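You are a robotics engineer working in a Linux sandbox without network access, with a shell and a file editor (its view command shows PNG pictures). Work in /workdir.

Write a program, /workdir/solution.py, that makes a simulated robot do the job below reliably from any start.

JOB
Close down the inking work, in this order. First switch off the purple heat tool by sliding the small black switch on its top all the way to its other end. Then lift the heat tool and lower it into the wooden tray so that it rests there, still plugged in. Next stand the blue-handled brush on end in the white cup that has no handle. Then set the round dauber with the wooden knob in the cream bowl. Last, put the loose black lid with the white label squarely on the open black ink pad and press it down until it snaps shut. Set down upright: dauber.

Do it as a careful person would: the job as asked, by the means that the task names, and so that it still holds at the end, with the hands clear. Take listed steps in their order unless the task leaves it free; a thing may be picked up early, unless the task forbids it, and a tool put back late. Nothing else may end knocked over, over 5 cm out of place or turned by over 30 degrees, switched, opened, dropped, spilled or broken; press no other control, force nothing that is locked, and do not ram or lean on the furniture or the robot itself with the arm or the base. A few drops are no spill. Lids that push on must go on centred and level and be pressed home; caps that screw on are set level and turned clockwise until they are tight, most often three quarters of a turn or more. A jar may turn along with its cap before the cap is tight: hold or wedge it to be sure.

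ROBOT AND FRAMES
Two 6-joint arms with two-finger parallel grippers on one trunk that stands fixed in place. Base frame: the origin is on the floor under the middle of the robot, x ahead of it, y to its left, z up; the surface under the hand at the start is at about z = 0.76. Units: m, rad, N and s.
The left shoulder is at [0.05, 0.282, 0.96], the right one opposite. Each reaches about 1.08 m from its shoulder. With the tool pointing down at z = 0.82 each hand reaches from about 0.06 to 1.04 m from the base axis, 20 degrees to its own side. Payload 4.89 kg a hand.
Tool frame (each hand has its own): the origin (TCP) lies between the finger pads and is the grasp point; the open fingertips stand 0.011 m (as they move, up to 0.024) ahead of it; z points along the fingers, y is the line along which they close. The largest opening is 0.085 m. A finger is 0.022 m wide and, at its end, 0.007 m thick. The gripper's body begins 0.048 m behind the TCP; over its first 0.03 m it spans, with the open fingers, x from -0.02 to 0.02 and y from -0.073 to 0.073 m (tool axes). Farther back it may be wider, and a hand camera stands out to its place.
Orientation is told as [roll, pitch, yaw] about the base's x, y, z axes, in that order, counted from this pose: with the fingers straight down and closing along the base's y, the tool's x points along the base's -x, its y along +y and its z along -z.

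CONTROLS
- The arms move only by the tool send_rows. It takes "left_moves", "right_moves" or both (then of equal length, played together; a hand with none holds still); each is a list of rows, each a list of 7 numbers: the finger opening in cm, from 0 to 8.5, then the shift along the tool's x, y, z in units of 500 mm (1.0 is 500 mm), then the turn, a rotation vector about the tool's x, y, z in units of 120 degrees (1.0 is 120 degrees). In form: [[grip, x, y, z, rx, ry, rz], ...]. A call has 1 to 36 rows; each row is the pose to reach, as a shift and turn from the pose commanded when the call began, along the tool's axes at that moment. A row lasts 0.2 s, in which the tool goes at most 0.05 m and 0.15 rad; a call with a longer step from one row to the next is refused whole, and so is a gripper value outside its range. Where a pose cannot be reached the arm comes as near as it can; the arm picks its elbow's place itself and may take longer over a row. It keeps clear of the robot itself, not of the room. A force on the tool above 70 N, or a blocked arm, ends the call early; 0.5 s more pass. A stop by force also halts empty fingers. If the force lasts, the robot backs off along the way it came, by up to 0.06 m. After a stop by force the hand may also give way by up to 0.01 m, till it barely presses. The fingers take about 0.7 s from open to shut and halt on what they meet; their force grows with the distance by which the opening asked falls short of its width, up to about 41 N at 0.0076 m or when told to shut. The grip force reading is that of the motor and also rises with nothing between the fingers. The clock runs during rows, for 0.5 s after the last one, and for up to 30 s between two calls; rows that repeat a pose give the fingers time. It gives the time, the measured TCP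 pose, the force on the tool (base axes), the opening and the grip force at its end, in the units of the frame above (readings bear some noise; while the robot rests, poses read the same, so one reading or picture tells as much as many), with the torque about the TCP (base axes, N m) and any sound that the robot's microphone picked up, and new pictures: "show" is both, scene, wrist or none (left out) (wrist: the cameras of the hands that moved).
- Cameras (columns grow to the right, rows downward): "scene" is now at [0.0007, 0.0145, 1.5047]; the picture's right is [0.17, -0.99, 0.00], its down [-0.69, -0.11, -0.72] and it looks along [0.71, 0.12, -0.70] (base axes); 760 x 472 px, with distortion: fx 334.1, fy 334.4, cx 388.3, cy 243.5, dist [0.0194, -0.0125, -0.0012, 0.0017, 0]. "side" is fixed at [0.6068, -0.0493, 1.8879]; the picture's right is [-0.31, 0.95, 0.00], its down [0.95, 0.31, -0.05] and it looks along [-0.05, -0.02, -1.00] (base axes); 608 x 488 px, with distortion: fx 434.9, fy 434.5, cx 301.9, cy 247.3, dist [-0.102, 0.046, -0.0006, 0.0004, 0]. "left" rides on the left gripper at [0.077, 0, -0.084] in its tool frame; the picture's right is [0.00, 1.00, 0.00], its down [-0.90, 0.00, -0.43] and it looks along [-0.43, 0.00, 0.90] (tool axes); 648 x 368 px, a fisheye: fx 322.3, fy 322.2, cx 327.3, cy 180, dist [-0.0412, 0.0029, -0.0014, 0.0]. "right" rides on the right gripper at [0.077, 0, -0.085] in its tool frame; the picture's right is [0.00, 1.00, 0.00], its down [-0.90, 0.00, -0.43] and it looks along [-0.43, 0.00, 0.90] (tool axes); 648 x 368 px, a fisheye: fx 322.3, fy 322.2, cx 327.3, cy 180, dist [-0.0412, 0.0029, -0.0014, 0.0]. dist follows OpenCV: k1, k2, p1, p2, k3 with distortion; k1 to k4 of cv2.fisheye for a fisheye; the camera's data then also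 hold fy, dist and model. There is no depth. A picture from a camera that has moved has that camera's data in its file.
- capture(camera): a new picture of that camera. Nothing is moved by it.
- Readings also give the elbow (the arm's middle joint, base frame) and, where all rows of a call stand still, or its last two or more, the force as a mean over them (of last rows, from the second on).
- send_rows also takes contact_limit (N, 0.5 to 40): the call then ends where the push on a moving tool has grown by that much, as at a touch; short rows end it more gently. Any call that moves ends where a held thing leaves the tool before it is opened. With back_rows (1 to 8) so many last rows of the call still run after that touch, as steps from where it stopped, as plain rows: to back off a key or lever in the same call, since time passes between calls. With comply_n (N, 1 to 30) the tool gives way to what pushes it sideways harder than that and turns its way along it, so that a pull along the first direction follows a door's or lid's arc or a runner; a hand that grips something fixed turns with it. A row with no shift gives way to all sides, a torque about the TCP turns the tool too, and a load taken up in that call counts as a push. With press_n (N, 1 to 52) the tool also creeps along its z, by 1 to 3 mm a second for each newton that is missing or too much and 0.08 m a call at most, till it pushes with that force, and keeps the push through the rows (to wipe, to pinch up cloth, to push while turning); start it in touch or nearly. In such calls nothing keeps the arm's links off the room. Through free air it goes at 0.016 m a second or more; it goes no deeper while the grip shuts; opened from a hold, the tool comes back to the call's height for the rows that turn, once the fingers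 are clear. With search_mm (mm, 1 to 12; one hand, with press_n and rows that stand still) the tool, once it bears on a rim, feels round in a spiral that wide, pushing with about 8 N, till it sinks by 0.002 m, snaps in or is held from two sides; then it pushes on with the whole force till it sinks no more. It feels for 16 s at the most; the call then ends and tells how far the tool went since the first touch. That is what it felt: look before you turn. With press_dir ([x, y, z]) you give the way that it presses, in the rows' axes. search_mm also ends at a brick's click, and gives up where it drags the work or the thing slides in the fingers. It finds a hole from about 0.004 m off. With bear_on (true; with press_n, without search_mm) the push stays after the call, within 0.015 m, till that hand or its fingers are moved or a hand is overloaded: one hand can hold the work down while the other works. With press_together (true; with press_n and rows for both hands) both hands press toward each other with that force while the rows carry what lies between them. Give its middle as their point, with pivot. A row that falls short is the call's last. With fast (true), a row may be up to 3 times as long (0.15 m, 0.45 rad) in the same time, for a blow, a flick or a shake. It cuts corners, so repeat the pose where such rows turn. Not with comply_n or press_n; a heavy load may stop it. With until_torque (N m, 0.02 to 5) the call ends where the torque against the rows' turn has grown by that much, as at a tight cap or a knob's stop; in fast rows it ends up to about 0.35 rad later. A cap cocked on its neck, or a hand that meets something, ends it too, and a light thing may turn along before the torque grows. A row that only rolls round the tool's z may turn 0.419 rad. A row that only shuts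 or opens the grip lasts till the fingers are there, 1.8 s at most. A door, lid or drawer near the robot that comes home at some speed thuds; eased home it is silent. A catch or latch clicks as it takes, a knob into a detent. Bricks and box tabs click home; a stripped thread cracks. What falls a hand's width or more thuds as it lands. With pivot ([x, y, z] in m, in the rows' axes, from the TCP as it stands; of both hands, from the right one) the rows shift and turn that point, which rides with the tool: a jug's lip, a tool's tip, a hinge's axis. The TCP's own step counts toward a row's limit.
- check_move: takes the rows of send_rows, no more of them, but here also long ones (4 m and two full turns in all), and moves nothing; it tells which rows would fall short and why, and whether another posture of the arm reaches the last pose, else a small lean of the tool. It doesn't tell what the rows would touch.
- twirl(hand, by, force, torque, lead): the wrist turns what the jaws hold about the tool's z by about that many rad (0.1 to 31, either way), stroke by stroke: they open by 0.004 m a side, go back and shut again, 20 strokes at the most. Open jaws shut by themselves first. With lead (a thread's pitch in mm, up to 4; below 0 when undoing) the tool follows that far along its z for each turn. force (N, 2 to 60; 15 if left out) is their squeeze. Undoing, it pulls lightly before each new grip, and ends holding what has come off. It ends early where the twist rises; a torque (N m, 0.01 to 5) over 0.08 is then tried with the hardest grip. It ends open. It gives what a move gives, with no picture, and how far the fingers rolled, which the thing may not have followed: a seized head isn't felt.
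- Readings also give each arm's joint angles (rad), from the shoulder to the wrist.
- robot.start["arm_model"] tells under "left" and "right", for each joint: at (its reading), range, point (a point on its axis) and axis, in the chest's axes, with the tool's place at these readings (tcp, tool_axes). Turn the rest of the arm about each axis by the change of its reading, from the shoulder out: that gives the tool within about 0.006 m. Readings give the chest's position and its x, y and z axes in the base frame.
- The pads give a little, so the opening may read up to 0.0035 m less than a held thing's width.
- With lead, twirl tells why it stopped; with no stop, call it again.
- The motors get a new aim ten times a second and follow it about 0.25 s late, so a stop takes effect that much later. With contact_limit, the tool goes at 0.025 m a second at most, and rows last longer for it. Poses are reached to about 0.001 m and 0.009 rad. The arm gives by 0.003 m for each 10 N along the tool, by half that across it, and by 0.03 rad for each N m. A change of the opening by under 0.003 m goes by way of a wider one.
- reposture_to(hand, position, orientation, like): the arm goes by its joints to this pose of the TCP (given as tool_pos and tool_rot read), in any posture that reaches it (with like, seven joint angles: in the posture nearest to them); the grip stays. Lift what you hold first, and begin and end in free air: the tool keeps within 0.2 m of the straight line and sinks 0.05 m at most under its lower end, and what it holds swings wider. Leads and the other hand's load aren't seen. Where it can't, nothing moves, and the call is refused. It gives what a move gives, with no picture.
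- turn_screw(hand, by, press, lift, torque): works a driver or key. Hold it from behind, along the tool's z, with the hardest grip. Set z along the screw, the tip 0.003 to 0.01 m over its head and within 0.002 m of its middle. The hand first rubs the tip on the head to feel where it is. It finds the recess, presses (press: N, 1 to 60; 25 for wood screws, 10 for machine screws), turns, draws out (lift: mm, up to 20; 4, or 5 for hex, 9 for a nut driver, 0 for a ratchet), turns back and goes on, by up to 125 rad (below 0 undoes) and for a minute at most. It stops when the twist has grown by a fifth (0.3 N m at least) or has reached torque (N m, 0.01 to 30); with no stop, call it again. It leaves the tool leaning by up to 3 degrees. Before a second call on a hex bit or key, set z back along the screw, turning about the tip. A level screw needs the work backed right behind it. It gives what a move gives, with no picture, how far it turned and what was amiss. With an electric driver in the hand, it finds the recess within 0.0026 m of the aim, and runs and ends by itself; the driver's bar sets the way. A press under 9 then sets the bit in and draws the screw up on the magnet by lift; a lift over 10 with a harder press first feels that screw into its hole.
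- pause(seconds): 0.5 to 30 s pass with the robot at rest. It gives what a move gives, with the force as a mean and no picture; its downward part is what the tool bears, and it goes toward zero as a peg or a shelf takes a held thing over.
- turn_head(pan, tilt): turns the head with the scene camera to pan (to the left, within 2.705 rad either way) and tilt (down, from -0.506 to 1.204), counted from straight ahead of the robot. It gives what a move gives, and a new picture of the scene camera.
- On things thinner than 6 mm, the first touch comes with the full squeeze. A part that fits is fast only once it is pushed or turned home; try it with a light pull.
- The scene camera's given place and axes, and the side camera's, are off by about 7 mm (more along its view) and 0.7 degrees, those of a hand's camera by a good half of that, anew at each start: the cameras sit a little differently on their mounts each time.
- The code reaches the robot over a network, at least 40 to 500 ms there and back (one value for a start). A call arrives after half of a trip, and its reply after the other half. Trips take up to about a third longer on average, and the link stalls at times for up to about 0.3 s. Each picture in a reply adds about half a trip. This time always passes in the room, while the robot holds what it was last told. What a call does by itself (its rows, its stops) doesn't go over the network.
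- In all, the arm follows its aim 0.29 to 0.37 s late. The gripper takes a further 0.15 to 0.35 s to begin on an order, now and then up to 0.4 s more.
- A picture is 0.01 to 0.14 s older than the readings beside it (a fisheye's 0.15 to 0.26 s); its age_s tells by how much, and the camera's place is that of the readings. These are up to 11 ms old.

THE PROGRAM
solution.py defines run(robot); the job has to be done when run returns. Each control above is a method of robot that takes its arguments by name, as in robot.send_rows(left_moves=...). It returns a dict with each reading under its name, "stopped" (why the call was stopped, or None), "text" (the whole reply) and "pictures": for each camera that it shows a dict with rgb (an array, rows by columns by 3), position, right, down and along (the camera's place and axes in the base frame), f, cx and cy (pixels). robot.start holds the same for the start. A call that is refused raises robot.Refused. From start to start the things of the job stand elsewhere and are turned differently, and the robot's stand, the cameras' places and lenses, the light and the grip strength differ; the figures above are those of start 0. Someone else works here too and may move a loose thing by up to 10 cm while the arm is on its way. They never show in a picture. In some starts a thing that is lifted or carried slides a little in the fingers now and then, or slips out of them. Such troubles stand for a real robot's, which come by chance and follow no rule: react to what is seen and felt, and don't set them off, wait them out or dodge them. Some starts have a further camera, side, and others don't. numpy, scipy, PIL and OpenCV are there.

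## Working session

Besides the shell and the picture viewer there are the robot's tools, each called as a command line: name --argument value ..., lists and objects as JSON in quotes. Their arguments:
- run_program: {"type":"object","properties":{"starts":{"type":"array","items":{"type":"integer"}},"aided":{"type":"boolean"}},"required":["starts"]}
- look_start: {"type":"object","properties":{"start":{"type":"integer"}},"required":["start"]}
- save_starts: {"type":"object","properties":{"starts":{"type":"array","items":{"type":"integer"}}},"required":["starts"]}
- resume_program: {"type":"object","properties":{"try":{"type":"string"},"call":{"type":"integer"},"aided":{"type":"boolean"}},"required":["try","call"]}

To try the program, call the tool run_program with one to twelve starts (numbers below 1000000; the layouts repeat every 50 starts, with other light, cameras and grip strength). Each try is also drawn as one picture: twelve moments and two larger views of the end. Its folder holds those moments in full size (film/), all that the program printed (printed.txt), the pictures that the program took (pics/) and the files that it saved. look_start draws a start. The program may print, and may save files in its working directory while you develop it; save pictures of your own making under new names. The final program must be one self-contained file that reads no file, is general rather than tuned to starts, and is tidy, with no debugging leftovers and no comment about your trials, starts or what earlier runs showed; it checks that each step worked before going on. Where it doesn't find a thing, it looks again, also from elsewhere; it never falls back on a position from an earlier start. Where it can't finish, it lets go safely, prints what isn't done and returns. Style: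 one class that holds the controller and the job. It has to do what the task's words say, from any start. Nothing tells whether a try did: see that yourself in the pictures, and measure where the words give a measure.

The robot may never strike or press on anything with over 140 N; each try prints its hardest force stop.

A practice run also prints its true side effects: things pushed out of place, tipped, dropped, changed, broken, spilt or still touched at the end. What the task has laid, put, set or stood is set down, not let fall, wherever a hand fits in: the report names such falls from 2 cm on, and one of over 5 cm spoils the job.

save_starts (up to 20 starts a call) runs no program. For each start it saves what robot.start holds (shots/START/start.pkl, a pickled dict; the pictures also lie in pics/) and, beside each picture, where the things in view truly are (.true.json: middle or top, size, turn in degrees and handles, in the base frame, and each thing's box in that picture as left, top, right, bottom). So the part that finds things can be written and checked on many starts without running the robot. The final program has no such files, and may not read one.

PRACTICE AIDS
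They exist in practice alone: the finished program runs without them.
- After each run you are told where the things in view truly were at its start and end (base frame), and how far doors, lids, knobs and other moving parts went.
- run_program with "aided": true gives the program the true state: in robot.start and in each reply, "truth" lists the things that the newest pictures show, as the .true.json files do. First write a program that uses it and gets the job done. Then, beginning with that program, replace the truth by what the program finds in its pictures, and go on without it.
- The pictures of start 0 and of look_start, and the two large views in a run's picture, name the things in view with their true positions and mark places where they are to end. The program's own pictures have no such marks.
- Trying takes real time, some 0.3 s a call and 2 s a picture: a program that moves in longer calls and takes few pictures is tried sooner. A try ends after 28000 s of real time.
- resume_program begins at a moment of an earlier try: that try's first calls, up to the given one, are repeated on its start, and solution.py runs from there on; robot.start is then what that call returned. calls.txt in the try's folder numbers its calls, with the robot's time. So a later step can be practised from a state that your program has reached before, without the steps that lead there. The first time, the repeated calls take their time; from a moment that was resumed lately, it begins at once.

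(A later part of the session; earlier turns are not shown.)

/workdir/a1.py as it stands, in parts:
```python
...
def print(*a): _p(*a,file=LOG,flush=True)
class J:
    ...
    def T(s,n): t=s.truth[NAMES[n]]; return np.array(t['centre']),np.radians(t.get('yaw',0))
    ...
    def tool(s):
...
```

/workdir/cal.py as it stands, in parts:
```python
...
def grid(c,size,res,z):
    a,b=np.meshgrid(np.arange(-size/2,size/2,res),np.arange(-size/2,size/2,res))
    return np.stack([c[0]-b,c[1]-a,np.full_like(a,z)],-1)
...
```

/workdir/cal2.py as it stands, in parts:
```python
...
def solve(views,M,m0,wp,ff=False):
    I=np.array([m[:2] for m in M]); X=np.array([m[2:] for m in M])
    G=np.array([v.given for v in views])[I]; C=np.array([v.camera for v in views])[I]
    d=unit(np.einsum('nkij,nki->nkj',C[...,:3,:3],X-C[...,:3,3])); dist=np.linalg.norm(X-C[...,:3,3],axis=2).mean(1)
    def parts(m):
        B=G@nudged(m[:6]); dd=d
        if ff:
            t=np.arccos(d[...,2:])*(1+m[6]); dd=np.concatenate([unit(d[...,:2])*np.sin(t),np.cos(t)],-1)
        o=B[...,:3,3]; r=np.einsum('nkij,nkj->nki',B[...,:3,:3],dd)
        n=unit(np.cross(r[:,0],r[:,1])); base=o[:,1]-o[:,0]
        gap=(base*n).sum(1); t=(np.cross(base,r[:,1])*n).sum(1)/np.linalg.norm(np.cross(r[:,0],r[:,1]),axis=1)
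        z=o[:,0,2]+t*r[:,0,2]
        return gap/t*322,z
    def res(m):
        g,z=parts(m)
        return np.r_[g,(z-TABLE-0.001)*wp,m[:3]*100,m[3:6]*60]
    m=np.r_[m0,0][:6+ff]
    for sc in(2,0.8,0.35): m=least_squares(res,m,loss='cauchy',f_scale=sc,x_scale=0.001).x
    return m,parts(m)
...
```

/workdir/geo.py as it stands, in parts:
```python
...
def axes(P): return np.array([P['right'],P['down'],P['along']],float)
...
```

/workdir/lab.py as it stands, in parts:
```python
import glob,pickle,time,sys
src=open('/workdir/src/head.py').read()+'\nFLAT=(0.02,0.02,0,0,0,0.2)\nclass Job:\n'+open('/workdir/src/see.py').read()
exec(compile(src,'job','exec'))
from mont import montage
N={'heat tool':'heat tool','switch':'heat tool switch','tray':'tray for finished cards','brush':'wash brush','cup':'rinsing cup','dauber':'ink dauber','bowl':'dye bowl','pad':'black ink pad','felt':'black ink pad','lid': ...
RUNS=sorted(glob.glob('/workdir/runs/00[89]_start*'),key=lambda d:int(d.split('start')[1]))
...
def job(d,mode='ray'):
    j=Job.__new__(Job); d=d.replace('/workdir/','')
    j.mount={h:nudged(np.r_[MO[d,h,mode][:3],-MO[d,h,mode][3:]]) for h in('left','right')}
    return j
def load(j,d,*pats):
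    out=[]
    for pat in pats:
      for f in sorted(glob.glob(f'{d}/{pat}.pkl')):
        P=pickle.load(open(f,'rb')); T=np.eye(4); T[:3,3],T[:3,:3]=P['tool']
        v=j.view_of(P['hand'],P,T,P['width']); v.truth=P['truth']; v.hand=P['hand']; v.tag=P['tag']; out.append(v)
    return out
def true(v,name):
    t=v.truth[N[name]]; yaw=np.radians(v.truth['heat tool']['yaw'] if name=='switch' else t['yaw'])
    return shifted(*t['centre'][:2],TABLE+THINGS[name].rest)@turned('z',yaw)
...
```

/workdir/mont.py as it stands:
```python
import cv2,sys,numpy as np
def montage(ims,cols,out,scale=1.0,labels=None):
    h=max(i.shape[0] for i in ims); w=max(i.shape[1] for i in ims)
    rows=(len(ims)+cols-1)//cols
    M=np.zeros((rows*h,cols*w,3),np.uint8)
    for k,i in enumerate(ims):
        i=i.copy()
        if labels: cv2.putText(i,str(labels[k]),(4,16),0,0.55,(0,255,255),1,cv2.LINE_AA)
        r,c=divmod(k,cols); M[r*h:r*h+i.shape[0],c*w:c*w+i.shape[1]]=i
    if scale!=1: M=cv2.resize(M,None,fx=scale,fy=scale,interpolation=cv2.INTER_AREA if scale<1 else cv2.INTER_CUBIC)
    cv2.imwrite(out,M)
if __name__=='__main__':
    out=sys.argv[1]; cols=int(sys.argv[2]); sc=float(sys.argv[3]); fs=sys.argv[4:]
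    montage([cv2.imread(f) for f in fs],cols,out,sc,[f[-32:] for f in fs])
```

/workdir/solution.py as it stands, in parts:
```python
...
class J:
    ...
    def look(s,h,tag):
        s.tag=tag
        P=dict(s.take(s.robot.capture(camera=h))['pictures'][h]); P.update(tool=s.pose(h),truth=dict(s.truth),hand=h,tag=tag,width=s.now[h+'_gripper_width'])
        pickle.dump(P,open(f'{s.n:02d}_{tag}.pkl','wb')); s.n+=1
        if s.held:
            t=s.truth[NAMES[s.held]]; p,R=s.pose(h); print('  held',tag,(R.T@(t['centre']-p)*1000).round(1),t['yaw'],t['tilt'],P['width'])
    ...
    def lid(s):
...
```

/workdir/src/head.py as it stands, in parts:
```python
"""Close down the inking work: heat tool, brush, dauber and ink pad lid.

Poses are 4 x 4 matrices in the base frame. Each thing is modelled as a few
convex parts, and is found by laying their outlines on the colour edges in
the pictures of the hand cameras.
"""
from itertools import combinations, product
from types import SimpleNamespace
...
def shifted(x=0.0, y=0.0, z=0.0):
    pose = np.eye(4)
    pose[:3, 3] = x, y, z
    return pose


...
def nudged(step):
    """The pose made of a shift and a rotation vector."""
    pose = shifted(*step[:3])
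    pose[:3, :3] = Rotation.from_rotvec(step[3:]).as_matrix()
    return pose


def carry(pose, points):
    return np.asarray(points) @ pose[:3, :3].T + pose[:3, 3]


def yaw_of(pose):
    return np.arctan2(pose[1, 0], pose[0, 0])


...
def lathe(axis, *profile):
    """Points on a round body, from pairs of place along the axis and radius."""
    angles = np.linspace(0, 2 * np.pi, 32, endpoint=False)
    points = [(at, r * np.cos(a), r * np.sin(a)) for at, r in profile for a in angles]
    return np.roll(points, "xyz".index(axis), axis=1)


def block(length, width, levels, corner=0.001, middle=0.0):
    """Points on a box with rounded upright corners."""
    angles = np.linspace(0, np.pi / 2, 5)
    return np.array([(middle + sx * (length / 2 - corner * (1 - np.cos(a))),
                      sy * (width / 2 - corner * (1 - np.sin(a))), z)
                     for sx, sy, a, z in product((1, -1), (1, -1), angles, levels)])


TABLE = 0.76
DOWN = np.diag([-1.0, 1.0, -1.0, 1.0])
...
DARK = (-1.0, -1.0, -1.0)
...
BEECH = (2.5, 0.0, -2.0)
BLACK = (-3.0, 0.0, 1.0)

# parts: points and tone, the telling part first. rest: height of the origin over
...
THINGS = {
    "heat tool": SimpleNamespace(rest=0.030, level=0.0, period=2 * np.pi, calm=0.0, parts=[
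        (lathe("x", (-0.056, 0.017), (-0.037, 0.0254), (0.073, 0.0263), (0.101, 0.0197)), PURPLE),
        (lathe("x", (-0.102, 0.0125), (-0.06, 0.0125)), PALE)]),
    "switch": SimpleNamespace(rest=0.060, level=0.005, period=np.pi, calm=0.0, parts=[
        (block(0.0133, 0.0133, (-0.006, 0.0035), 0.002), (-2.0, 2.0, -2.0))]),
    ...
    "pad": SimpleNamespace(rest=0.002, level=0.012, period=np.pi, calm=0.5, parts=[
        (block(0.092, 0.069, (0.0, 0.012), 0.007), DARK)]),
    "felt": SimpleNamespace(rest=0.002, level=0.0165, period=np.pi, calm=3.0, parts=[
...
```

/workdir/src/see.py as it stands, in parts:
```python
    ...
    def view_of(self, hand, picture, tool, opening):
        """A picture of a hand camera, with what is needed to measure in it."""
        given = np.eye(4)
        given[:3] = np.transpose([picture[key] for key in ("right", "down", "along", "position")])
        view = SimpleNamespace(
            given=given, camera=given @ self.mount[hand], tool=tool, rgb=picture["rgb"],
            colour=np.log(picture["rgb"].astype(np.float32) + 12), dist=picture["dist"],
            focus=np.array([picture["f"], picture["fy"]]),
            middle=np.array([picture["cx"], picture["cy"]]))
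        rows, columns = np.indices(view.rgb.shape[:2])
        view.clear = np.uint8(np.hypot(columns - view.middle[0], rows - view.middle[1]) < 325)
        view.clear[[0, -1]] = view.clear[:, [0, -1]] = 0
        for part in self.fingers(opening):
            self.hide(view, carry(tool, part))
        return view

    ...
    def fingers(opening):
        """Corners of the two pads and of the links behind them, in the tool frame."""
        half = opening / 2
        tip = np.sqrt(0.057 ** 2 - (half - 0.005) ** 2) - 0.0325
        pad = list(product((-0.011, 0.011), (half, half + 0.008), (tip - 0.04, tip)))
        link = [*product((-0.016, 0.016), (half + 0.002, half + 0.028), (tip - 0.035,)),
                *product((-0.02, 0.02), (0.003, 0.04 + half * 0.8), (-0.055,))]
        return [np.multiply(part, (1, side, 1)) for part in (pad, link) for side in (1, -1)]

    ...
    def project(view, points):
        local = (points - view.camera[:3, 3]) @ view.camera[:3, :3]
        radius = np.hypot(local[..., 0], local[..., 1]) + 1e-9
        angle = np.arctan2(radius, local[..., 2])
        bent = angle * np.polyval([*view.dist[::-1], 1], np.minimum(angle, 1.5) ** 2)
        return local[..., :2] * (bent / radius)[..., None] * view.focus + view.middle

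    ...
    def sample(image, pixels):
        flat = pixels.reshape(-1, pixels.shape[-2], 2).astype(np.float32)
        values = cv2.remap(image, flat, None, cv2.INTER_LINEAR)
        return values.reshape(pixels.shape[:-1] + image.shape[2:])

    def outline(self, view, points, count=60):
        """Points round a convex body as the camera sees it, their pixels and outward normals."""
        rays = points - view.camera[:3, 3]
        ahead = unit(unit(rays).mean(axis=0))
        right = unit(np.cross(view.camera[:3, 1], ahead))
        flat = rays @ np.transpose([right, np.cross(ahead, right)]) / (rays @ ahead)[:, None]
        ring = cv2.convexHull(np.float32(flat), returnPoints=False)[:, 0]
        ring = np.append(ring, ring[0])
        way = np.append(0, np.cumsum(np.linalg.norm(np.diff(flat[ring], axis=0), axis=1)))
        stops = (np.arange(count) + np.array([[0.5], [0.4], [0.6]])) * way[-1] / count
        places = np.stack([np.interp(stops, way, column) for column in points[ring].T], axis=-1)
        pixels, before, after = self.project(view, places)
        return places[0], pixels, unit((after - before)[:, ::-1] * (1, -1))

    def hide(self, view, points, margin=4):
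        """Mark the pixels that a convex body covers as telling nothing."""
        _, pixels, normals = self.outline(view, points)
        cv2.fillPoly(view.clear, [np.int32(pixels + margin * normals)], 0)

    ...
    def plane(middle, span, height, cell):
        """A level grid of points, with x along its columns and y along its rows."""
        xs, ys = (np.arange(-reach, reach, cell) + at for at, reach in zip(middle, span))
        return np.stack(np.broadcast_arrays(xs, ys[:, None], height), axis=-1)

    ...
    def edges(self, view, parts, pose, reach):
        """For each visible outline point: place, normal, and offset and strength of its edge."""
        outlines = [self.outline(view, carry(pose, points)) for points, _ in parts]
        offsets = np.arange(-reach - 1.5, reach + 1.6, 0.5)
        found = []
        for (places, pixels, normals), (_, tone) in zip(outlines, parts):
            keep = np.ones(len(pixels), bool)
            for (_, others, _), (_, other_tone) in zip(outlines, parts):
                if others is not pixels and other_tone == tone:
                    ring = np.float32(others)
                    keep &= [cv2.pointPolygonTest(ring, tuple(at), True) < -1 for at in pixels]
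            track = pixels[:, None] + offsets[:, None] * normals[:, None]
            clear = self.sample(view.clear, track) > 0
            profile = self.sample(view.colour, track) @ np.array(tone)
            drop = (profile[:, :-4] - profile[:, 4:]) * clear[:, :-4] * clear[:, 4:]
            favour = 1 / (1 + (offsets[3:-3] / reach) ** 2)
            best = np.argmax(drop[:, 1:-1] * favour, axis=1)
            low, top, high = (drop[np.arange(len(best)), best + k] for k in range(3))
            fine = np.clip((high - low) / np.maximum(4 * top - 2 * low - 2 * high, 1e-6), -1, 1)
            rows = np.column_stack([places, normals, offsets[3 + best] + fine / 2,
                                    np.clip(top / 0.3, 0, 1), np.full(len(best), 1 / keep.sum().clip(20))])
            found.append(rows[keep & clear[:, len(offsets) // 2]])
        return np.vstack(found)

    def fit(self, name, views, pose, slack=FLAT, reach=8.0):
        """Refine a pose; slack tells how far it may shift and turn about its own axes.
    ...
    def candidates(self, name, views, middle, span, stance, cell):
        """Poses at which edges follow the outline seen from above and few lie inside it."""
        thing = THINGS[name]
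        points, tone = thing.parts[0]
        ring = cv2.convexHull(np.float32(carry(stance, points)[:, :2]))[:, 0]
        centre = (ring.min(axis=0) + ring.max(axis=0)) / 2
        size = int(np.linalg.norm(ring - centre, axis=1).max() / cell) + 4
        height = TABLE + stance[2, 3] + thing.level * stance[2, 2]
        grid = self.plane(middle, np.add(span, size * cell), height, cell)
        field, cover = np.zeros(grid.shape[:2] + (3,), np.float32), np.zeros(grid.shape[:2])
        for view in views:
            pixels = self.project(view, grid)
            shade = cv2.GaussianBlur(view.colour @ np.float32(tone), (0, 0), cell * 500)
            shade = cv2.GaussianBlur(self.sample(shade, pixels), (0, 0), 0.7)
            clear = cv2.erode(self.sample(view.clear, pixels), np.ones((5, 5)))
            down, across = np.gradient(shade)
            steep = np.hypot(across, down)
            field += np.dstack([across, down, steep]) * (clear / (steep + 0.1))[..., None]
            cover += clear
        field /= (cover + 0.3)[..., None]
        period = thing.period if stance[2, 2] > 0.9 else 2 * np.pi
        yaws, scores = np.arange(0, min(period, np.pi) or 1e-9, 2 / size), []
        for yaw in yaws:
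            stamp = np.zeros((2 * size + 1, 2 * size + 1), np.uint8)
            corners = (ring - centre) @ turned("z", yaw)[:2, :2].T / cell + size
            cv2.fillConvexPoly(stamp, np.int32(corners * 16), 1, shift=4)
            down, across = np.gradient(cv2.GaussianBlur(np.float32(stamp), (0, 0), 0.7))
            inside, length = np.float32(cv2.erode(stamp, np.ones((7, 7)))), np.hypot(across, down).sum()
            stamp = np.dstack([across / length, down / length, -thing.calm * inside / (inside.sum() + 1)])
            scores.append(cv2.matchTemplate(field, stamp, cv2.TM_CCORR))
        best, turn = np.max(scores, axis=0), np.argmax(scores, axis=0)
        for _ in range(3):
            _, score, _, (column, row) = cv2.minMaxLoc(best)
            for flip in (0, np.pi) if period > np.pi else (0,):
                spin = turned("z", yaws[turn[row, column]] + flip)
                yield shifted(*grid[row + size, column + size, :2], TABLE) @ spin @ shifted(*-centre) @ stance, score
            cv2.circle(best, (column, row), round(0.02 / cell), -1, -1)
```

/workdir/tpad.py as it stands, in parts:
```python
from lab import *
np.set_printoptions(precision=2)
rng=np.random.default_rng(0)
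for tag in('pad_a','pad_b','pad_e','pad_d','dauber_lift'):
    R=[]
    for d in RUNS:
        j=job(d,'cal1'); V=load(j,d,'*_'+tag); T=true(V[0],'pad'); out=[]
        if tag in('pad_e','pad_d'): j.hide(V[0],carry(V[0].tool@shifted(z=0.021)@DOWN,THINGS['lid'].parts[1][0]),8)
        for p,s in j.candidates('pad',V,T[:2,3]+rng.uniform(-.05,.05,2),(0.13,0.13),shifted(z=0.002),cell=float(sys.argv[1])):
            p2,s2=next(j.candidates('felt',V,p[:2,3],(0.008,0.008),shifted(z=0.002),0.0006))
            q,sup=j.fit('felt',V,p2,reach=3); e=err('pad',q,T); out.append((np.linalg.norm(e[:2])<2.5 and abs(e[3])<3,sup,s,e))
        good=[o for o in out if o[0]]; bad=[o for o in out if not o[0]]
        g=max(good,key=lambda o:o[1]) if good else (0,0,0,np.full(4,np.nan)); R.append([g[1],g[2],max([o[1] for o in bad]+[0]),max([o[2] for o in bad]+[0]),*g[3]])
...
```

```bash
cat /tmp/bash_jobs.1000/9e1befec4e8b/stdout; kill -- -$(cat /tmp/bash_jobs.1000/9e1befec4e8b/pid); cd /workdir; python3 - <<'EOF'
from lab import *
print(cv2.getNumThreads())
f=np.random.rand(210,210,3).astype(np.float32); s=np.random.rand(165,165,3).astype(np.float32)
t=time.time()
for i in range(10): cv2.matchTemplate(f,s,cv2.TM_CCORR)
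print((time.time()-t)/10)
t=time.time()
for i in range(10): [cv2.matchTemplate(np.ascontiguousarray(f[...,k]),np.ascontiguousarray(s[...,k]),cv2.TM_CCORR) for k in range(3)]
print((time.time()-t)/10)
f=np.random.rand(330,480,3).astype(np.float32); s=np.random.rand(65,65,3).astype(np.float32)
t=time.time()
for i in range(10): cv2.matchTemplate(f,s,cv2.TM_CCORR)
print((time.time()-t)/10)
t=time.time()
for i in range(10): [cv2.matchTemplate(np.ascontiguousarray(f[...,k]),np.ascontiguousarray(s[...,k]),cv2.TM_CCORR) for k in range(3)]
print((time.time()-t)/10)
EOF
```

```text
pad_a sup [0.97 0.   0.95 0.92 0.92 0.98 0.93 0.   0.97 0.92 0.92 0.93] 
  bad [0.56 0.65 0.82 0.38 0.22 0.66 0.83 0.67 0.52 0.52 0.62 0.3 ] 
  score [0.31 0.   0.3  0.3  0.3  0.3  0.29 0.   0.28 0.28 0.3  0.3 ] 
  bad [0.11 0.29 0.1  0.11 0.12 0.1  0.1  0.27 0.12 0.18 0.12 0.11] 
  err [ 0.02 -0.85  0.    0.12] [0.25 0.47 0.   0.37]
pad_b sup [0.97 0.82 0.68 0.98 0.98 1.   0.97 0.8  0.9  0.92 0.98 0.9 ] 
  bad [0.86 0.78 0.46 0.54 0.95 0.73 0.72 0.68 0.92 0.93 0.9  0.51] 
  score [0.3  0.27 0.24 0.28 0.27 0.26 0.29 0.25 0.28 0.28 0.29 0.27] 
  bad [0.12 0.1  0.14 0.1  0.09 0.1  0.11 0.11 0.12 0.11 0.11 0.1 ] 
  err [-0.47 -0.11  0.    0.39] [0.68 0.37 0.   0.33]
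pad_e sup [0.98 1.   0.   1.   1.   0.98 0.98 0.   0.   0.   0.98 0.  ] 
  bad [0.46 0.83 0.83 0.5  0.89 0.83 0.65 0.6  0.63 0.6  0.94 0.83] 
  score [0.3  0.12 0.   0.14 0.13 0.14 0.3  0.   0.   0.   0.13 0.  ] 
  bad [0.17 0.13 0.12 0.1  0.11 0.11 0.13 0.15 0.17 0.19 0.1  0.14] 
  err [-0.03 -0.56  0.    0.47] [0.29 0.48 0.   0.12]
pad_d sup [0.   0.63 0.   0.65 0.   0.   0.67 0.   0.   0.   0.6  0.  ] 
  bad [0.54 0.59 0.56 0.67 0.57 0.5  0.43 0.41 0.57 0.75 0.67 0.59] 
  score [0.   0.29 0.   0.29 0.   0.   0.3  0.   0.   0.   0.28 0.  ] 
  bad [0.3  0.12 0.28 0.15 0.29 0.29 0.09 0.27 0.28 0.28 0.15 0.28] 
  err [ 0.04 -0.76  0.    0.43] [0.41 0.15 0.   0.13]
dauber_lift sup [0.82 0.9  0.87 0.83 0.7  0.9  0.83 0.78 0.85 0.77 0.87 0.83] 
  bad [0.3  0.55 0.62 0.68 0.22 0.72 0.15 0.61 0.58 0.55 0.6  0.66] 
  score [0.39 0.39 0.38 0.39 0.39 0.38 0.39 0.37 0.37 0.36 0.38 0.39] 
  bad [0.2  0.16 0.18 0.15 0.2  0.19 0.2  0.15 0.12 0.16 0.14 0.13] 
  err [ 0.03 -0.39  0.    0.78] [0.28 0.53 0.   0.39]
2
0.02677946090698242
0.026930809020996094
0.08166053295135497
0.006411838531494141bash: kill: (-2433) - No such process
```

```bash
cd /workdir && python3 - <<'EOF'
s=open('src/head.py').read()
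a=s.index('    "felt":')
s=s[:a]+'}\n'
s=s.replace('''        (block(0.092, 0.069, (0.0, 0.012), 0.007), DARK)]),''','''        (block(0.0765, 0.0537, (0.0165,), 0.004), PLAIN)]),''')
s=s.replace('BLACK = (-3.0, 0.0, 1.0)','BLACK = (-3.0, 0.0, 1.0)\nPLAIN = (1.0, 1.0, 1.0)')
open('src/head.py','w').write(s)
s=open('src/see.py').read()
s=s.replace('''        points, tone = thing.parts[0]
''','''        points, tone = (block(0.092, 0.069, (0.0, 0.012), 0.007), DARK) if name=='pad' else thing.parts[0]
''')
s=s.replace('''            stamp = np.dstack([across / length, down / length, -thing.calm * inside / (inside.sum() + 1)])
            scores.append(cv2.matchTemplate(field, stamp, cv2.TM_CCORR))
''','''            stamps = across / length, down / length, -thing.calm * inside / (inside.sum() + 1)
            scores.append(sum(cv2.matchTemplate(*pair, cv2.TM_CCORR) for pair in zip(field, stamps)))
''')
s=s.replace("field, cover = np.zeros(grid.shape[:2] + (3,), np.float32), np.zeros(grid.shape[:2])","field, cover = np.zeros((3, *grid.shape[:2]), np.float32), 0.3")
s=s.replace("field += np.dstack([across, down, steep]) * (clear / (steep + 0.1))[..., None]","field += np.array([across, down, steep]) * clear / (steep + 0.1)")
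s=s.replace("field /= (cover + 0.3)[..., None]","field /= cover")
s=s.replace('''            favour = 1 / (1 + (offsets[3:-3] / reach) ** 2)
            best = np.argmax(drop[:, 1:-1] * favour, axis=1)
''','''            merit = drop / (1 + (offsets[2:-2] / reach) ** 2)
            if tone is PLAIN:
                drop = abs(drop)
                merit = np.tanh(drop / 0.5)
                merit[:, 5:] -= 1.2 * np.maximum.accumulate(merit, axis=1)[:, :-5]
            best = np.argmax(merit[:, 1:-1], axis=1)
''')
open('src/see.py','w').write(s)
s=open('tpad.py').read()
s=s.replace("""            p2,s2=next(j.candidates('felt',V,p[:2,3],(0.008,0.008),shifted(z=0.002),0.0006))
            q,sup=j.fit('felt',V,p2,reach=3)""","""            q,sup=j.fit('pad',V,p,reach=12)""")
s=s.replace("j.hide(V[0],carry(V[0].tool@shifted(z=0.021)@DOWN,THINGS['lid'].parts[1][0]),8)","j.hide(V[0],carry(V[0].tool@shifted(z=0.021)@DOWN,THINGS['lid'].parts[1][0]),3)")
open('tpad.py','w').write(s)
EOF
time timeout 300 python3 tpad.py 0.003 2>/dev/null
```

```text
pad_a sup [0.9  0.85 0.87 0.85 0.87 0.77 0.83 0.82 0.83 0.8  0.85 0.73] 
  bad [0.65 0.55 0.65 0.54 0.65 0.45 0.68 0.58 0.65 0.77 0.68 0.64] 
  score [0.31 0.29 0.3  0.3  0.3  0.3  0.29 0.27 0.28 0.28 0.3  0.3 ] 
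  bad [0.11 0.1  0.1  0.11 0.12 0.1  0.1  0.11 0.12 0.18 0.12 0.11] 
  err [0.08 0.25 0.   0.65] [0.29 0.49 0.   0.43]
pad_b sup [0.98 0.88 0.83 0.9  0.82 1.   0.83 0.87 0.77 0.78 0.88 0.78] 
  bad [0.84 0.46 0.4  0.52 0.82 0.65 0.43 0.52 0.78 0.76 0.79 0.48] 
  score [0.3  0.27 0.24 0.28 0.27 0.26 0.29 0.25 0.28 0.28 0.29 0.27] 
  bad [0.12 0.1  0.14 0.1  0.09 0.1  0.11 0.11 0.12 0.11 0.11 0.1 ] 
  err [0.25 0.04 0.   0.93] [0.52 0.42 0.   0.48]
pad_e sup [0.98 0.95 1.   1.   0.92 1.   0.97 1.   0.88 0.   0.95 0.98] 
  bad [0.66 0.62 0.62 0.5  0.64 0.61 0.76 0.34 0.31 0.72 0.6  0.6 ] 
  score [0.33 0.15 0.11 0.15 0.15 0.13 0.33 0.12 0.12 0.   0.14 0.13] 
  bad [0.17 0.13 0.11 0.11 0.11 0.12 0.11 0.15 0.17 0.19 0.11 0.11] 
  err [ 0.19 -0.17  0.    0.32] [0.26 0.48 0.   0.64]
pad_d sup [0.92 0.78 0.83 0.8  0.83 0.9  0.87 0.75 0.8  0.77 0.83 0.88] 
  bad [0.81 0.65 0.42 0.56 0.56 0.59 0.72 0.48 0.58 0.53 0.57 0.47] 
  score [0.31 0.29 0.28 0.29 0.3  0.28 0.31 0.27 0.28 0.28 0.29 0.28] 
  bad [0.11 0.14 0.15 0.15 0.14 0.14 0.1  0.15 0.14 0.13 0.15 0.16] 
  err [0.39 0.04 0.   0.69] [0.34 0.44 0.   0.43]
dauber_lift sup [0.88 0.9  0.88 0.88 0.87 0.9  0.88 0.83 0.88 0.83 0.88 0.83] 
  bad [0.7  0.51 0.65 0.66 0.77 0.91 0.73 0.28 0.5  0.63 0.52 0.42] 
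  score [0.39 0.39 0.18 0.39 0.39 0.38 0.39 0.37 0.37 0.36 0.38 0.39] 
  bad [0.2  0.16 0.18 0.14 0.2  0.19 0.2  0.13 0.11 0.13 0.14 0.11] 
  err [0.18 0.18 0.   0.94] [0.46 0.48 0.   0.41]
real	0m5.611s
user	0m5.475s
sys	0m0.297s
```

```bash
cd /workdir && cat > src/cord.py <<'EOF'

    def trace_cord(self, views, pose, length=0.44, step=0.01, cell=0.002):
        """Follow the cord from the heat tool's rear along the darkest thin line.

        Returns a row for each step: x, y, heading, and whether it lies on paper.
        """
        rear = carry(pose, (0.1, 0, 0))[:2]
        grid = self.plane(rear, (length + 0.02,) * 2, TABLE + 0.003, cell)
        line, ground, cover = np.zeros((3, *grid.shape[:2]))
        for view in views:
            view = SimpleNamespace(**{**vars(view), "clear": view.clear.copy()})
            for points, _ in THINGS["heat tool"].parts:
                self.hide(view, carry(pose, points), 1)
            pixels = self.project(view, grid)
            shade = self.sample(view.colour, pixels).max(axis=-1)
            filled = cv2.morphologyEx(shade, cv2.MORPH_CLOSE, np.ones((7, 7)))
            clear = self.sample(view.clear, pixels)
            line += clear * np.minimum(filled - shade, 0.5)
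            ground += clear * filled
            cover += clear
        line = cv2.GaussianBlur((line + 0.02) / (cover + 0.2), (0, 0), 0.8)
        ground /= cover + 1e-6
        paper = ground > np.median(ground[cover > 0]) + 0.45

        def read(image, places):
            return map_coordinates(image, ((places - grid[0, 0, :2]) / cell).T[::-1], order=1)

        bends = np.linspace(-0.5, 0.5, 11)
        paths = np.array([[[*rear, yaw_of(pose) + bend]] for bend in bends * 2])
        scores = np.zeros(len(paths))
        for _ in range(round(length / step)):
            paths, scores = np.repeat(paths, len(bends), axis=0), np.repeat(scores, len(bends))
            bend = np.resize(bends, len(paths))
            heading = paths[:, -1, 2] + bend
            place = paths[:, -1, :2] + step * np.column_stack([np.cos(heading), np.sin(heading)])
            fresh = np.linalg.norm(paths[:, :-3, :2] - place[:, None], axis=-1).min(axis=1, initial=1) > 0.015
            scores = scores + fresh * read(line, place) - 0.3 * bend ** 2
            paths = np.append(paths, np.column_stack([place, heading])[:, None], axis=1)
            order = np.argsort(-scores)
            _, first = np.unique(np.round(paths[order, -1] / (0.003, 0.003, 0.25)), axis=0, return_index=True)
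            keep = order[np.sort(first)[:600]]
            paths, scores = paths[keep], scores[keep]
        return np.column_stack([paths[0], read(np.float32(paper), paths[0, :, :2]) > 0.5])
EOF
sed -i "s#+open('/workdir/src/see.py').read()#+open('/workdir/src/see.py').read()+open('/workdir/src/cord.py').read()#" lab.py
python3 - <<'EOF'
from lab import *
ims=[]
for d in RUNS:
    j=job(d,'cal1'); V=load(j,d,'0[0-3]_*','08_*'); T=true(V[0],'heat tool'); t=time.time()
    c=j.trace_cord(V,T); print(d[-7:],np.degrees(c[[0,10,20,30,-1],2]).round(),np.flatnonzero(c[:,3]),round(time.time()-t,1))
    g=j.plane((0.7,-0.28),(0.33,0.27),0.763,0.0015); acc=0;n=1e-6
    for v in V[:4]: px=j.project(v,g); m=j.sample(v.clear,px)[...,None]; acc=acc+j.sample(v.rgb,px)*m.astype(float); n=n+m
    im=np.uint8(255*(acc/n/255)**0.7)[...,::-1].copy()
    for r in c: cv2.circle(im,tuple(np.int32((r[:2]-g[0,0,:2])/0.0015)),2,(0,0,255) if r[3] else (0,255,0),-1)
    ims.append(im)
montage(ims,4,'v/a.png',1,[d[-7:] for d in RUNS])
EOF
```

```text
_start1 [  37.  -83. -129. -140. -221.] [] 0.9
_start2 [ -46. -167. -161. -258. -167.] [] 0.9
_start3 [ -87. -144. -184. -184. -247.] [] 0.8
_start4 [ -87. -150. -139. -179. -208.] [] 0.8
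_start5 [  19.  -96. -153. -164. -233.] [] 0.8
_start6 [  15. -100. -157. -185. -237.] [] 0.8
_start7 [ 65. 174. 220. 237. 157.] [24 25 26 27 28 29 30 31 32] 0.9
_start8 [-144. -121. -150. -184. -270.] [] 1.0
_start9 [-104. -115. -167. -190. -270.] [] 0.8
start10 [   6. -109. -172. -172. -246.] [] 0.8
start11 [ -11. -108. -177. -143. -177.] [] 1.0
start12 [-102. -131.   53.    7.    1.] [] 0.8
```

View /workdir/v/a.png

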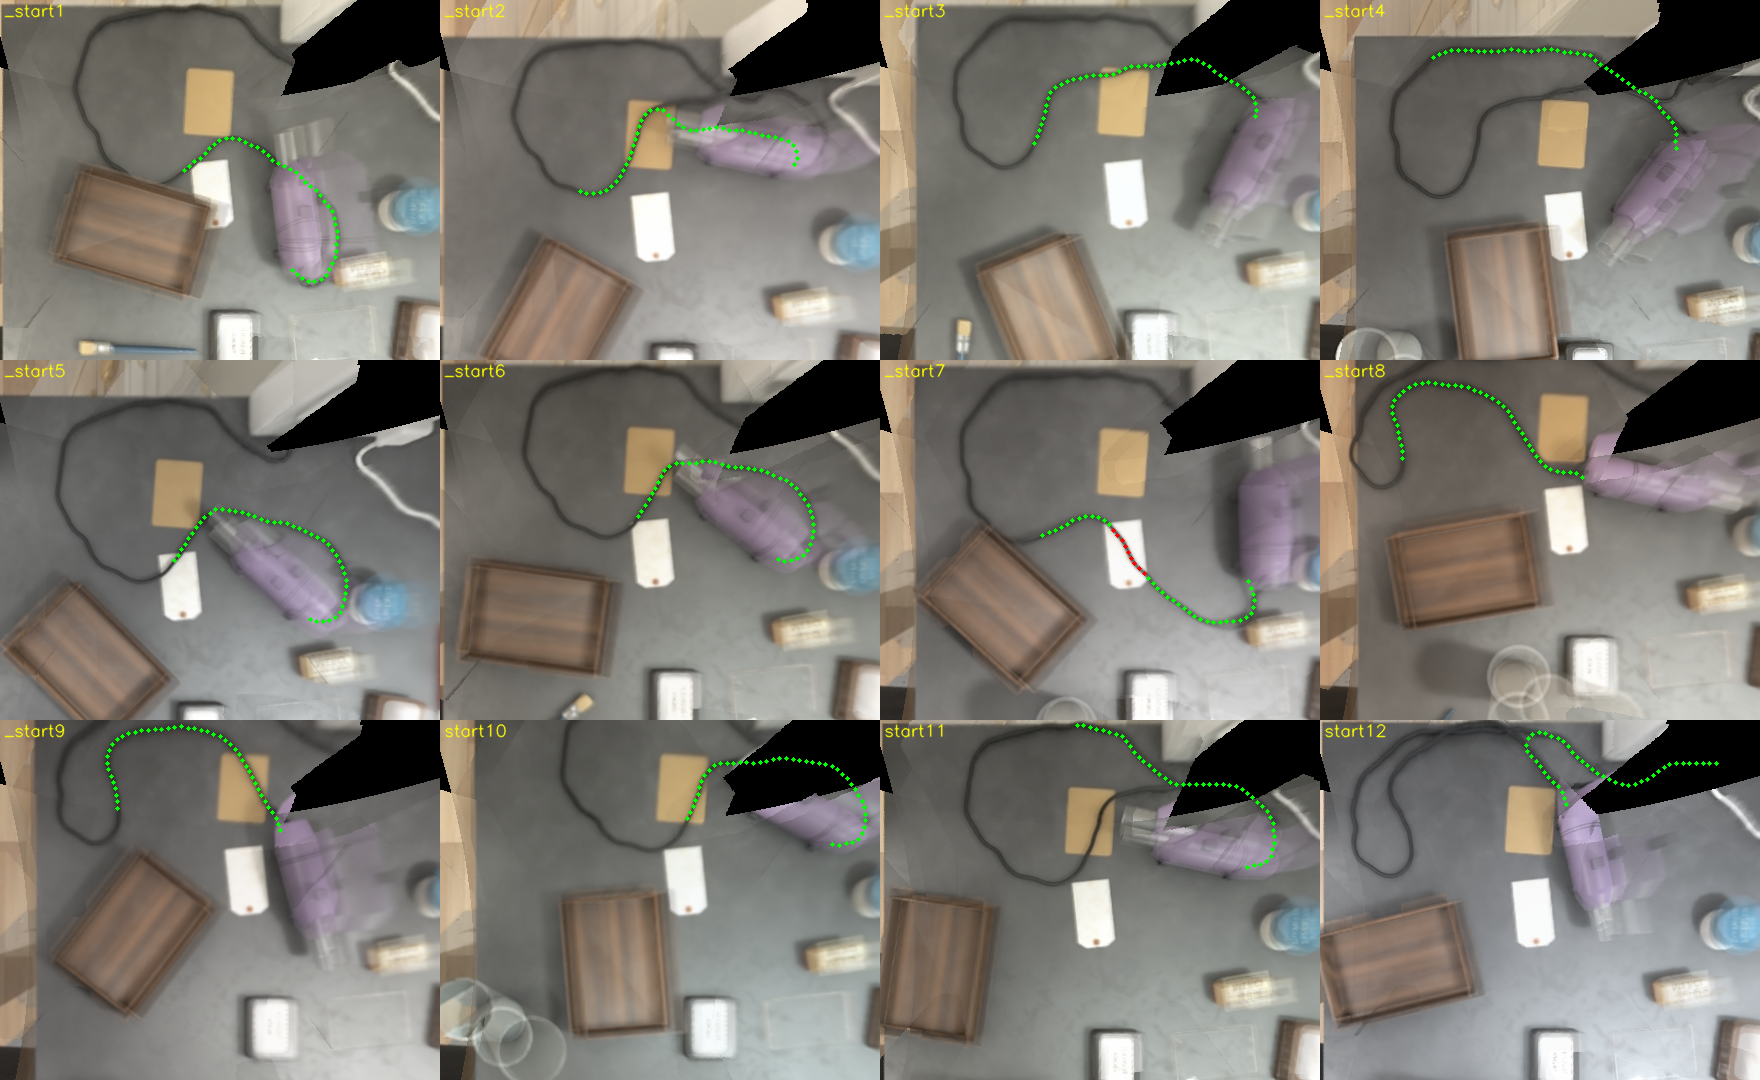

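```bash
cd /workdir && cat > main.py <<'EOF'
"""Close down the inking work: heat tool, brush, dauber and ink pad lid.

Poses are 4 x 4 matrices in the base frame. Each thing is modelled as a few convex
parts and is found by laying their outlines on the colour edges in the pictures of
the hand cameras. A step that goes wrong raises RuntimeError and is begun again from
what the cameras then show.
"""
from itertools import combinations, product
from types import SimpleNamespace

import cv2
import numpy as np
from numpy.linalg import inv, norm
from scipy.ndimage import map_coordinates
from scipy.optimize import least_squares
from scipy.spatial.distance import cdist
from scipy.spatial.transform import Rotation


def shifted(x=0.0, y=0.0, z=0.0):
    pose = np.eye(4)
    pose[:3, 3] = x, y, z
    return pose


def turned(axes, angles):
    pose = np.eye(4)
    pose[:3, :3] = Rotation.from_euler(axes, angles).as_matrix()
    return pose


def nudged(step):
    """The pose made of a shift and a rotation vector."""
    pose = shifted(*step[:3])
    pose[:3, :3] = Rotation.from_rotvec(step[3:]).as_matrix()
    return pose


def raised(pose, height):
    return shifted(z=height) @ pose


def placed(pose, points):
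    return np.asarray(points) @ pose[:3, :3].T + pose[:3, 3]


def apart(one, other):
    """The level distance between two poses."""
    return norm((one - other)[:2, 3])


def yaw_of(pose):
    return np.arctan2(pose[1, 0], pose[0, 0])


def wrap(angle):
    return (angle + np.pi) % (2 * np.pi) - np.pi


def unit(vectors):
    return vectors / (norm(vectors, axis=-1, keepdims=True) + 1e-12)


def lathe(axis, *profile):
    """Points on a round body, from pairs of place along the axis and radius."""
    angles = np.linspace(0, 2 * np.pi, 32, endpoint=False)
    points = [(at, r * np.cos(a), r * np.sin(a)) for at, r in profile for a in angles]
    return np.roll(points, "xyz".index(axis), axis=1)


def block(length, width, levels, corner=0.001, middle=0.0):
    """Points on a box with rounded upright corners."""
    angles = np.linspace(0, np.pi / 2, 5)
    return np.array([(middle + sx * (length / 2 - corner * (1 - np.cos(a))),
                      sy * (width / 2 - corner * (1 - np.sin(a))), z)
                     for sx, sy, a, z in product((1, -1), (1, -1), angles, levels)])


def cloud(bodies, spacing=0.008):
    """Points spread evenly over convex bodies."""
    points = np.vstack([np.linspace(body, np.roll(body, len(body) // part, axis=0), 16).reshape(-1, 3)
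                        for body in bodies for part in (2, 4, 8)])
    return points[np.unique(np.round(points / spacing), axis=0, return_index=True)[1]]


def thing(parts, period, stances, level=0.0, sign=None):
    """The model of a thing.

    parts: points and tone of each convex part. period: the turn after which it looks
    the same, 0 if it is round. stances: the poses over the table in which it can rest.
    sign, level: the part to search for (the first, if left out) and the height of its
    outline seen from above.
    """
    return SimpleNamespace(parts=parts, period=period, stances=stances, level=level,
                           sign=sign or parts[0], cloud=cloud([points for points, _ in parts]))


TABLE = 0.76
CLUTTER = TABLE + 0.045
DOWN = np.diag([-1.0, 1.0, -1.0, 1.0])
SIDE = {"left": 1, "right": -1}
WIDE = 0.085
LENS = np.array([0.077, 0.0, -0.084])

# How far a fit may shift and turn a thing about its own axes.
FIXED = (0, 0, 0, 0, 0, 0)
FLAT = (0.02, 0.02, 0, 0, 0, 0.2)
FREE = (0.005, 0.005, 0.005, 0.05, 0.1, 0.1)

# A tone weighs log red, green and blue so that a part exceeds what is around it.
PALE = (0.5, 0.5, 0.5)
DARK = (-1.0, -1.0, -1.0)
PURPLE = (3.0, -6.0, 3.0)
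NOT_PURPLE = (-2.0, 2.0, -2.0)
BLUE = (-2.5, 0.0, 2.5)
BROWN = (2.0, 0.0, -2.0)
BEECH = (2.5, 0.0, -2.0)
BLACK = (-3.0, 0.0, 1.0)
PLAIN = (1.0, 1.0, 1.0)  # An even patch that ends at the first edge, light or dark.

TRAY_FLOOR, CUP_FLOOR, BOWL_FLOOR = 0.007, 0.005, 0.007
PAD_TOP, LID_SHUT = 0.017, 0.0085
SWITCH_ON, SWITCH_OFF, SWITCH_TOP = 0.001, 0.013, 0.0355
BRUSH_END = 0.0875

THINGS = {
    "heat tool": thing(
        [(lathe("x", (-0.056, 0.017), (-0.037, 0.0254), (0.073, 0.0263), (0.101, 0.0197)), PURPLE),
         (lathe("x", (-0.102, 0.0125), (-0.06, 0.0125)), PALE)],
        2 * np.pi, [shifted(z=0.03)]),
    "switch": thing([(block(0.0133, 0.0133, (0.024, 0.0335), 0.002), NOT_PURPLE)], np.pi, []),
    "tray": thing([(block(0.2005, 0.141, (0.004, 0.0225), 0.003), BROWN)], np.pi, [shifted()], 0.0225),
    "brush": thing(
        [(lathe("x", (-0.041, 0.005), (0.0, 0.0053), (0.05, 0.0043), (0.086, 0.0026)), BLUE),
         (block(0.021, 0.019, (-0.001, 0.003), 0.003, -0.0775), BEECH)],
        2 * np.pi, [shifted(z=0.005)]),
    "cup": thing([(lathe("z", (0.002, 0.0335), (0.08, 0.0362)), PALE)], 0, [shifted()], 0.08),
    "bowl": thing(
        [(lathe("z", (0.0, 0.028), (0.007, 0.036), (0.02, 0.0465), (0.042, 0.0523)), PALE)],
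        0, [shifted()], 0.042),
    "dauber": thing(
        [(lathe("z", (0.04, 0.0075), (0.057, 0.0136), (0.066, 0.0095)), BEECH),
         (lathe("z", (0.009, 0.0177), (0.013, 0.0177), (0.022, 0.007)), BEECH),
         (lathe("z", (0.02, 0.007), (0.042, 0.0075)), BEECH)],
        0, [shifted(z=PAD_TOP + 0.002), shifted(z=0.001), shifted(z=0.019) @ turned("y", 1.65)], 0.057),
    "lid": thing(
        [(block(0.077, 0.0513, (0.012,), 0.0095), PALE),
         (block(0.0915, 0.0685, (0.0, 0.0115), 0.007), BLACK)],
        np.pi, [shifted()], 0.012),
    "pad": thing([(block(0.0765, 0.0537, (0.0165,), 0.004), PLAIN)], np.pi, [shifted(z=0.002)], 0.012,
                 sign=(block(0.092, 0.069, (0.0, 0.012), 0.007), DARK)),
}


class InkingJob:
    """The controller of the robot and the five steps of the job."""

    def __init__(self, robot):
        self.robot = robot
        self.now = robot.start
        self.opening = {hand: WIDE for hand in SIDE}
        self.mount = {hand: np.eye(4) for hand in SIDE}
        self.heard = ""
        self.at = {}
        self.load = None
        self.overview = []

    # -------------------------------------------------------------- motion

    def tool(self, hand):
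        return shifted(*self.now[f"{hand}_tool_pos"]) @ turned("xyz", self.now[f"{hand}_tool_rot"]) @ DOWN

    def width(self, hand):
        return self.now[f"{hand}_gripper_width"]

    @staticmethod
    def posture(hand, pose):
        """Angles of the shoulder and the three wrist joints, and the stretch of the arm."""
        wrist = placed(pose, (0, 0, -0.242)) - (0.06, 0.42 * SIDE[hand], 0.96)
        radius = max(norm(wrist[:2]), 0.14)
        swing = np.arctan2(wrist[1], wrist[0]) + SIDE[hand] * np.arcsin(0.134 / radius)
        angles = Rotation.from_matrix((turned("z", -swing) @ pose @ DOWN)[:3, :3]).as_euler("YXZ")
        stretch = np.hypot(np.sqrt(radius ** 2 - 0.134 ** 2) - 0.1 * np.cos(angles[0]),
                           wrist[2] + 0.1 * np.sin(angles[0]))
        return np.array([swing, *angles]), stretch

    def reaches(self, hand, pose):
        (_, pitch, roll, spin), stretch = self.posture(hand, pose)
        return 0.22 < stretch < 0.8 and -1.3 < pitch < 0.7 and abs(roll) < 1.1 and abs(spin) < 2.85

    def path(self, hand, start, goal, pace=0.04):
        """Poses on the straight line to a goal, turning the way that the wrist can."""
        first, last = (self.posture(hand, pose)[0] for pose in (start, goal))
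        swing, pitch, roll, spin = last - first
        turn = norm([pitch, roll, abs(swing + spin) + abs(swing) / 2])
        count = int(max(norm((goal - start)[:3, 3]) / pace, turn / 0.11)) + 1
        places = np.linspace(start[:3, 3], goal[:3, 3], count + 1)[1:]
        angles = np.linspace(first, last, count + 1)[1:]
        return [shifted(*place) @ turned("z", angle[0]) @ turned("YXZ", angle[1:]) @ DOWN
                for place, angle in zip(places, angles)]

    def follow(self, hand, poses, **options):
        """Send a hand through poses; tell whether a touch stopped it."""
        for first in range(0, len(poses), 36):
            chunk, here = poses[first:first + 36], inv(self.tool(hand))
            rows = [[self.opening[hand] * 100, *(step[:3, 3] / 0.5).tolist(),
                     *(Rotation.from_matrix(step[:3, :3]).as_rotvec(degrees=True) / 120).tolist()]
                    for step in here @ chunk]
            self.now = self.robot.send_rows(**{f"{hand}_moves": rows}, **options)
            self.heard += "".join(line for line in self.now["text"].splitlines() if "heard" in line)
            if self.load and self.load.hand == hand and self.width(hand) < self.load.width / 2:
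                name = self.load.name
                self.at[name], self.load = self.tool(hand) @ self.load.pose, None
                raise RuntimeError(f"the {name} slipped out of the fingers")
            if self.now["stopped"]:
                if not options:
                    raise RuntimeError(self.now["stopped"])
                return True
            if not options and norm((self.tool(hand) - chunk[-1])[:3, 3]) > 0.02:
                raise RuntimeError(f"the {hand} arm fell short")
        return False

    def move(self, hand, goal, pace=0.04, **options):
        return self.follow(hand, self.path(hand, self.tool(hand), goal, pace), **options)

    def rise(self, hand, height, pace=0.04):
        self.move(hand, raised(self.tool(hand), height), pace)

    def settle(self, hand, goal):
        """Work off what is left of the arm's error."""
        for _ in range(3):
            if norm((self.tool(hand) - goal)[:3, 3]) > 0.0005:
                self.move(hand, goal)

    def lower(self, hand, goal):
        """Go to a goal through what should be free air."""
        if self.move(hand, goal, 0.01, contact_limit=5):
            raise RuntimeError("something is in the way")

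    def touch_down(self, hand, goal, force, depth=0.006, pace=0.0015):
        """Feel down past a goal; give the height over it of the touch."""
        self.move(hand, raised(goal, -depth), pace, contact_limit=force)
        return self.tool(hand)[2, 3] - goal[2, 3]

    def jaws(self, hand, opening):
        self.opening[hand] = opening
        self.follow(hand, [self.tool(hand)])

    def park(self, hand):
        self.travel(hand, shifted(0.36, 0.48 * SIDE[hand], 1.08) @ DOWN, WIDE)

    # ----------------------------------------------------------- clearance

    @staticmethod
    def fingertip(opening):
        """How far the fingertips stand ahead of the TCP."""
        return np.sqrt(0.057 ** 2 - (opening / 2 - 0.005) ** 2) - 0.0325

    def fingers(self, opening):
        """Corners of the two pads and of the links behind them, in the tool frame."""
        half, tip = opening / 2, self.fingertip(opening)
        pad = list(product((-0.011, 0.011), (half, half + 0.008), (tip - 0.04, tip)))
        link = [*product((-0.016, 0.016), (half + 0.002, half + 0.028), (tip - 0.035,)),
                *product((-0.02, 0.02), (0.003, 0.04 + half * 0.8), (-0.055,))]
        return [np.multiply(part, (1, side, 1)) for part in (pad, link) for side in (1, -1)]

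    def bulk(self, opening):
        """Points on the fingers, the gripper's body and the camera, in the tool frame."""
        return cloud([*self.fingers(opening), block(0.04, 0.11, (-0.08, -0.05)),
                      lathe("z", (-0.2, 0.045), (-0.08, 0.04)), block(0.06, 0.045, (-0.11, -0.07), middle=0.07)])

    def room(self, points, without=None, most=0.06):
        """The gap between points and the known things, taken as solid down to the table."""
        clouds = [placed(pose, THINGS[name].cloud) for name, pose in self.at.items()
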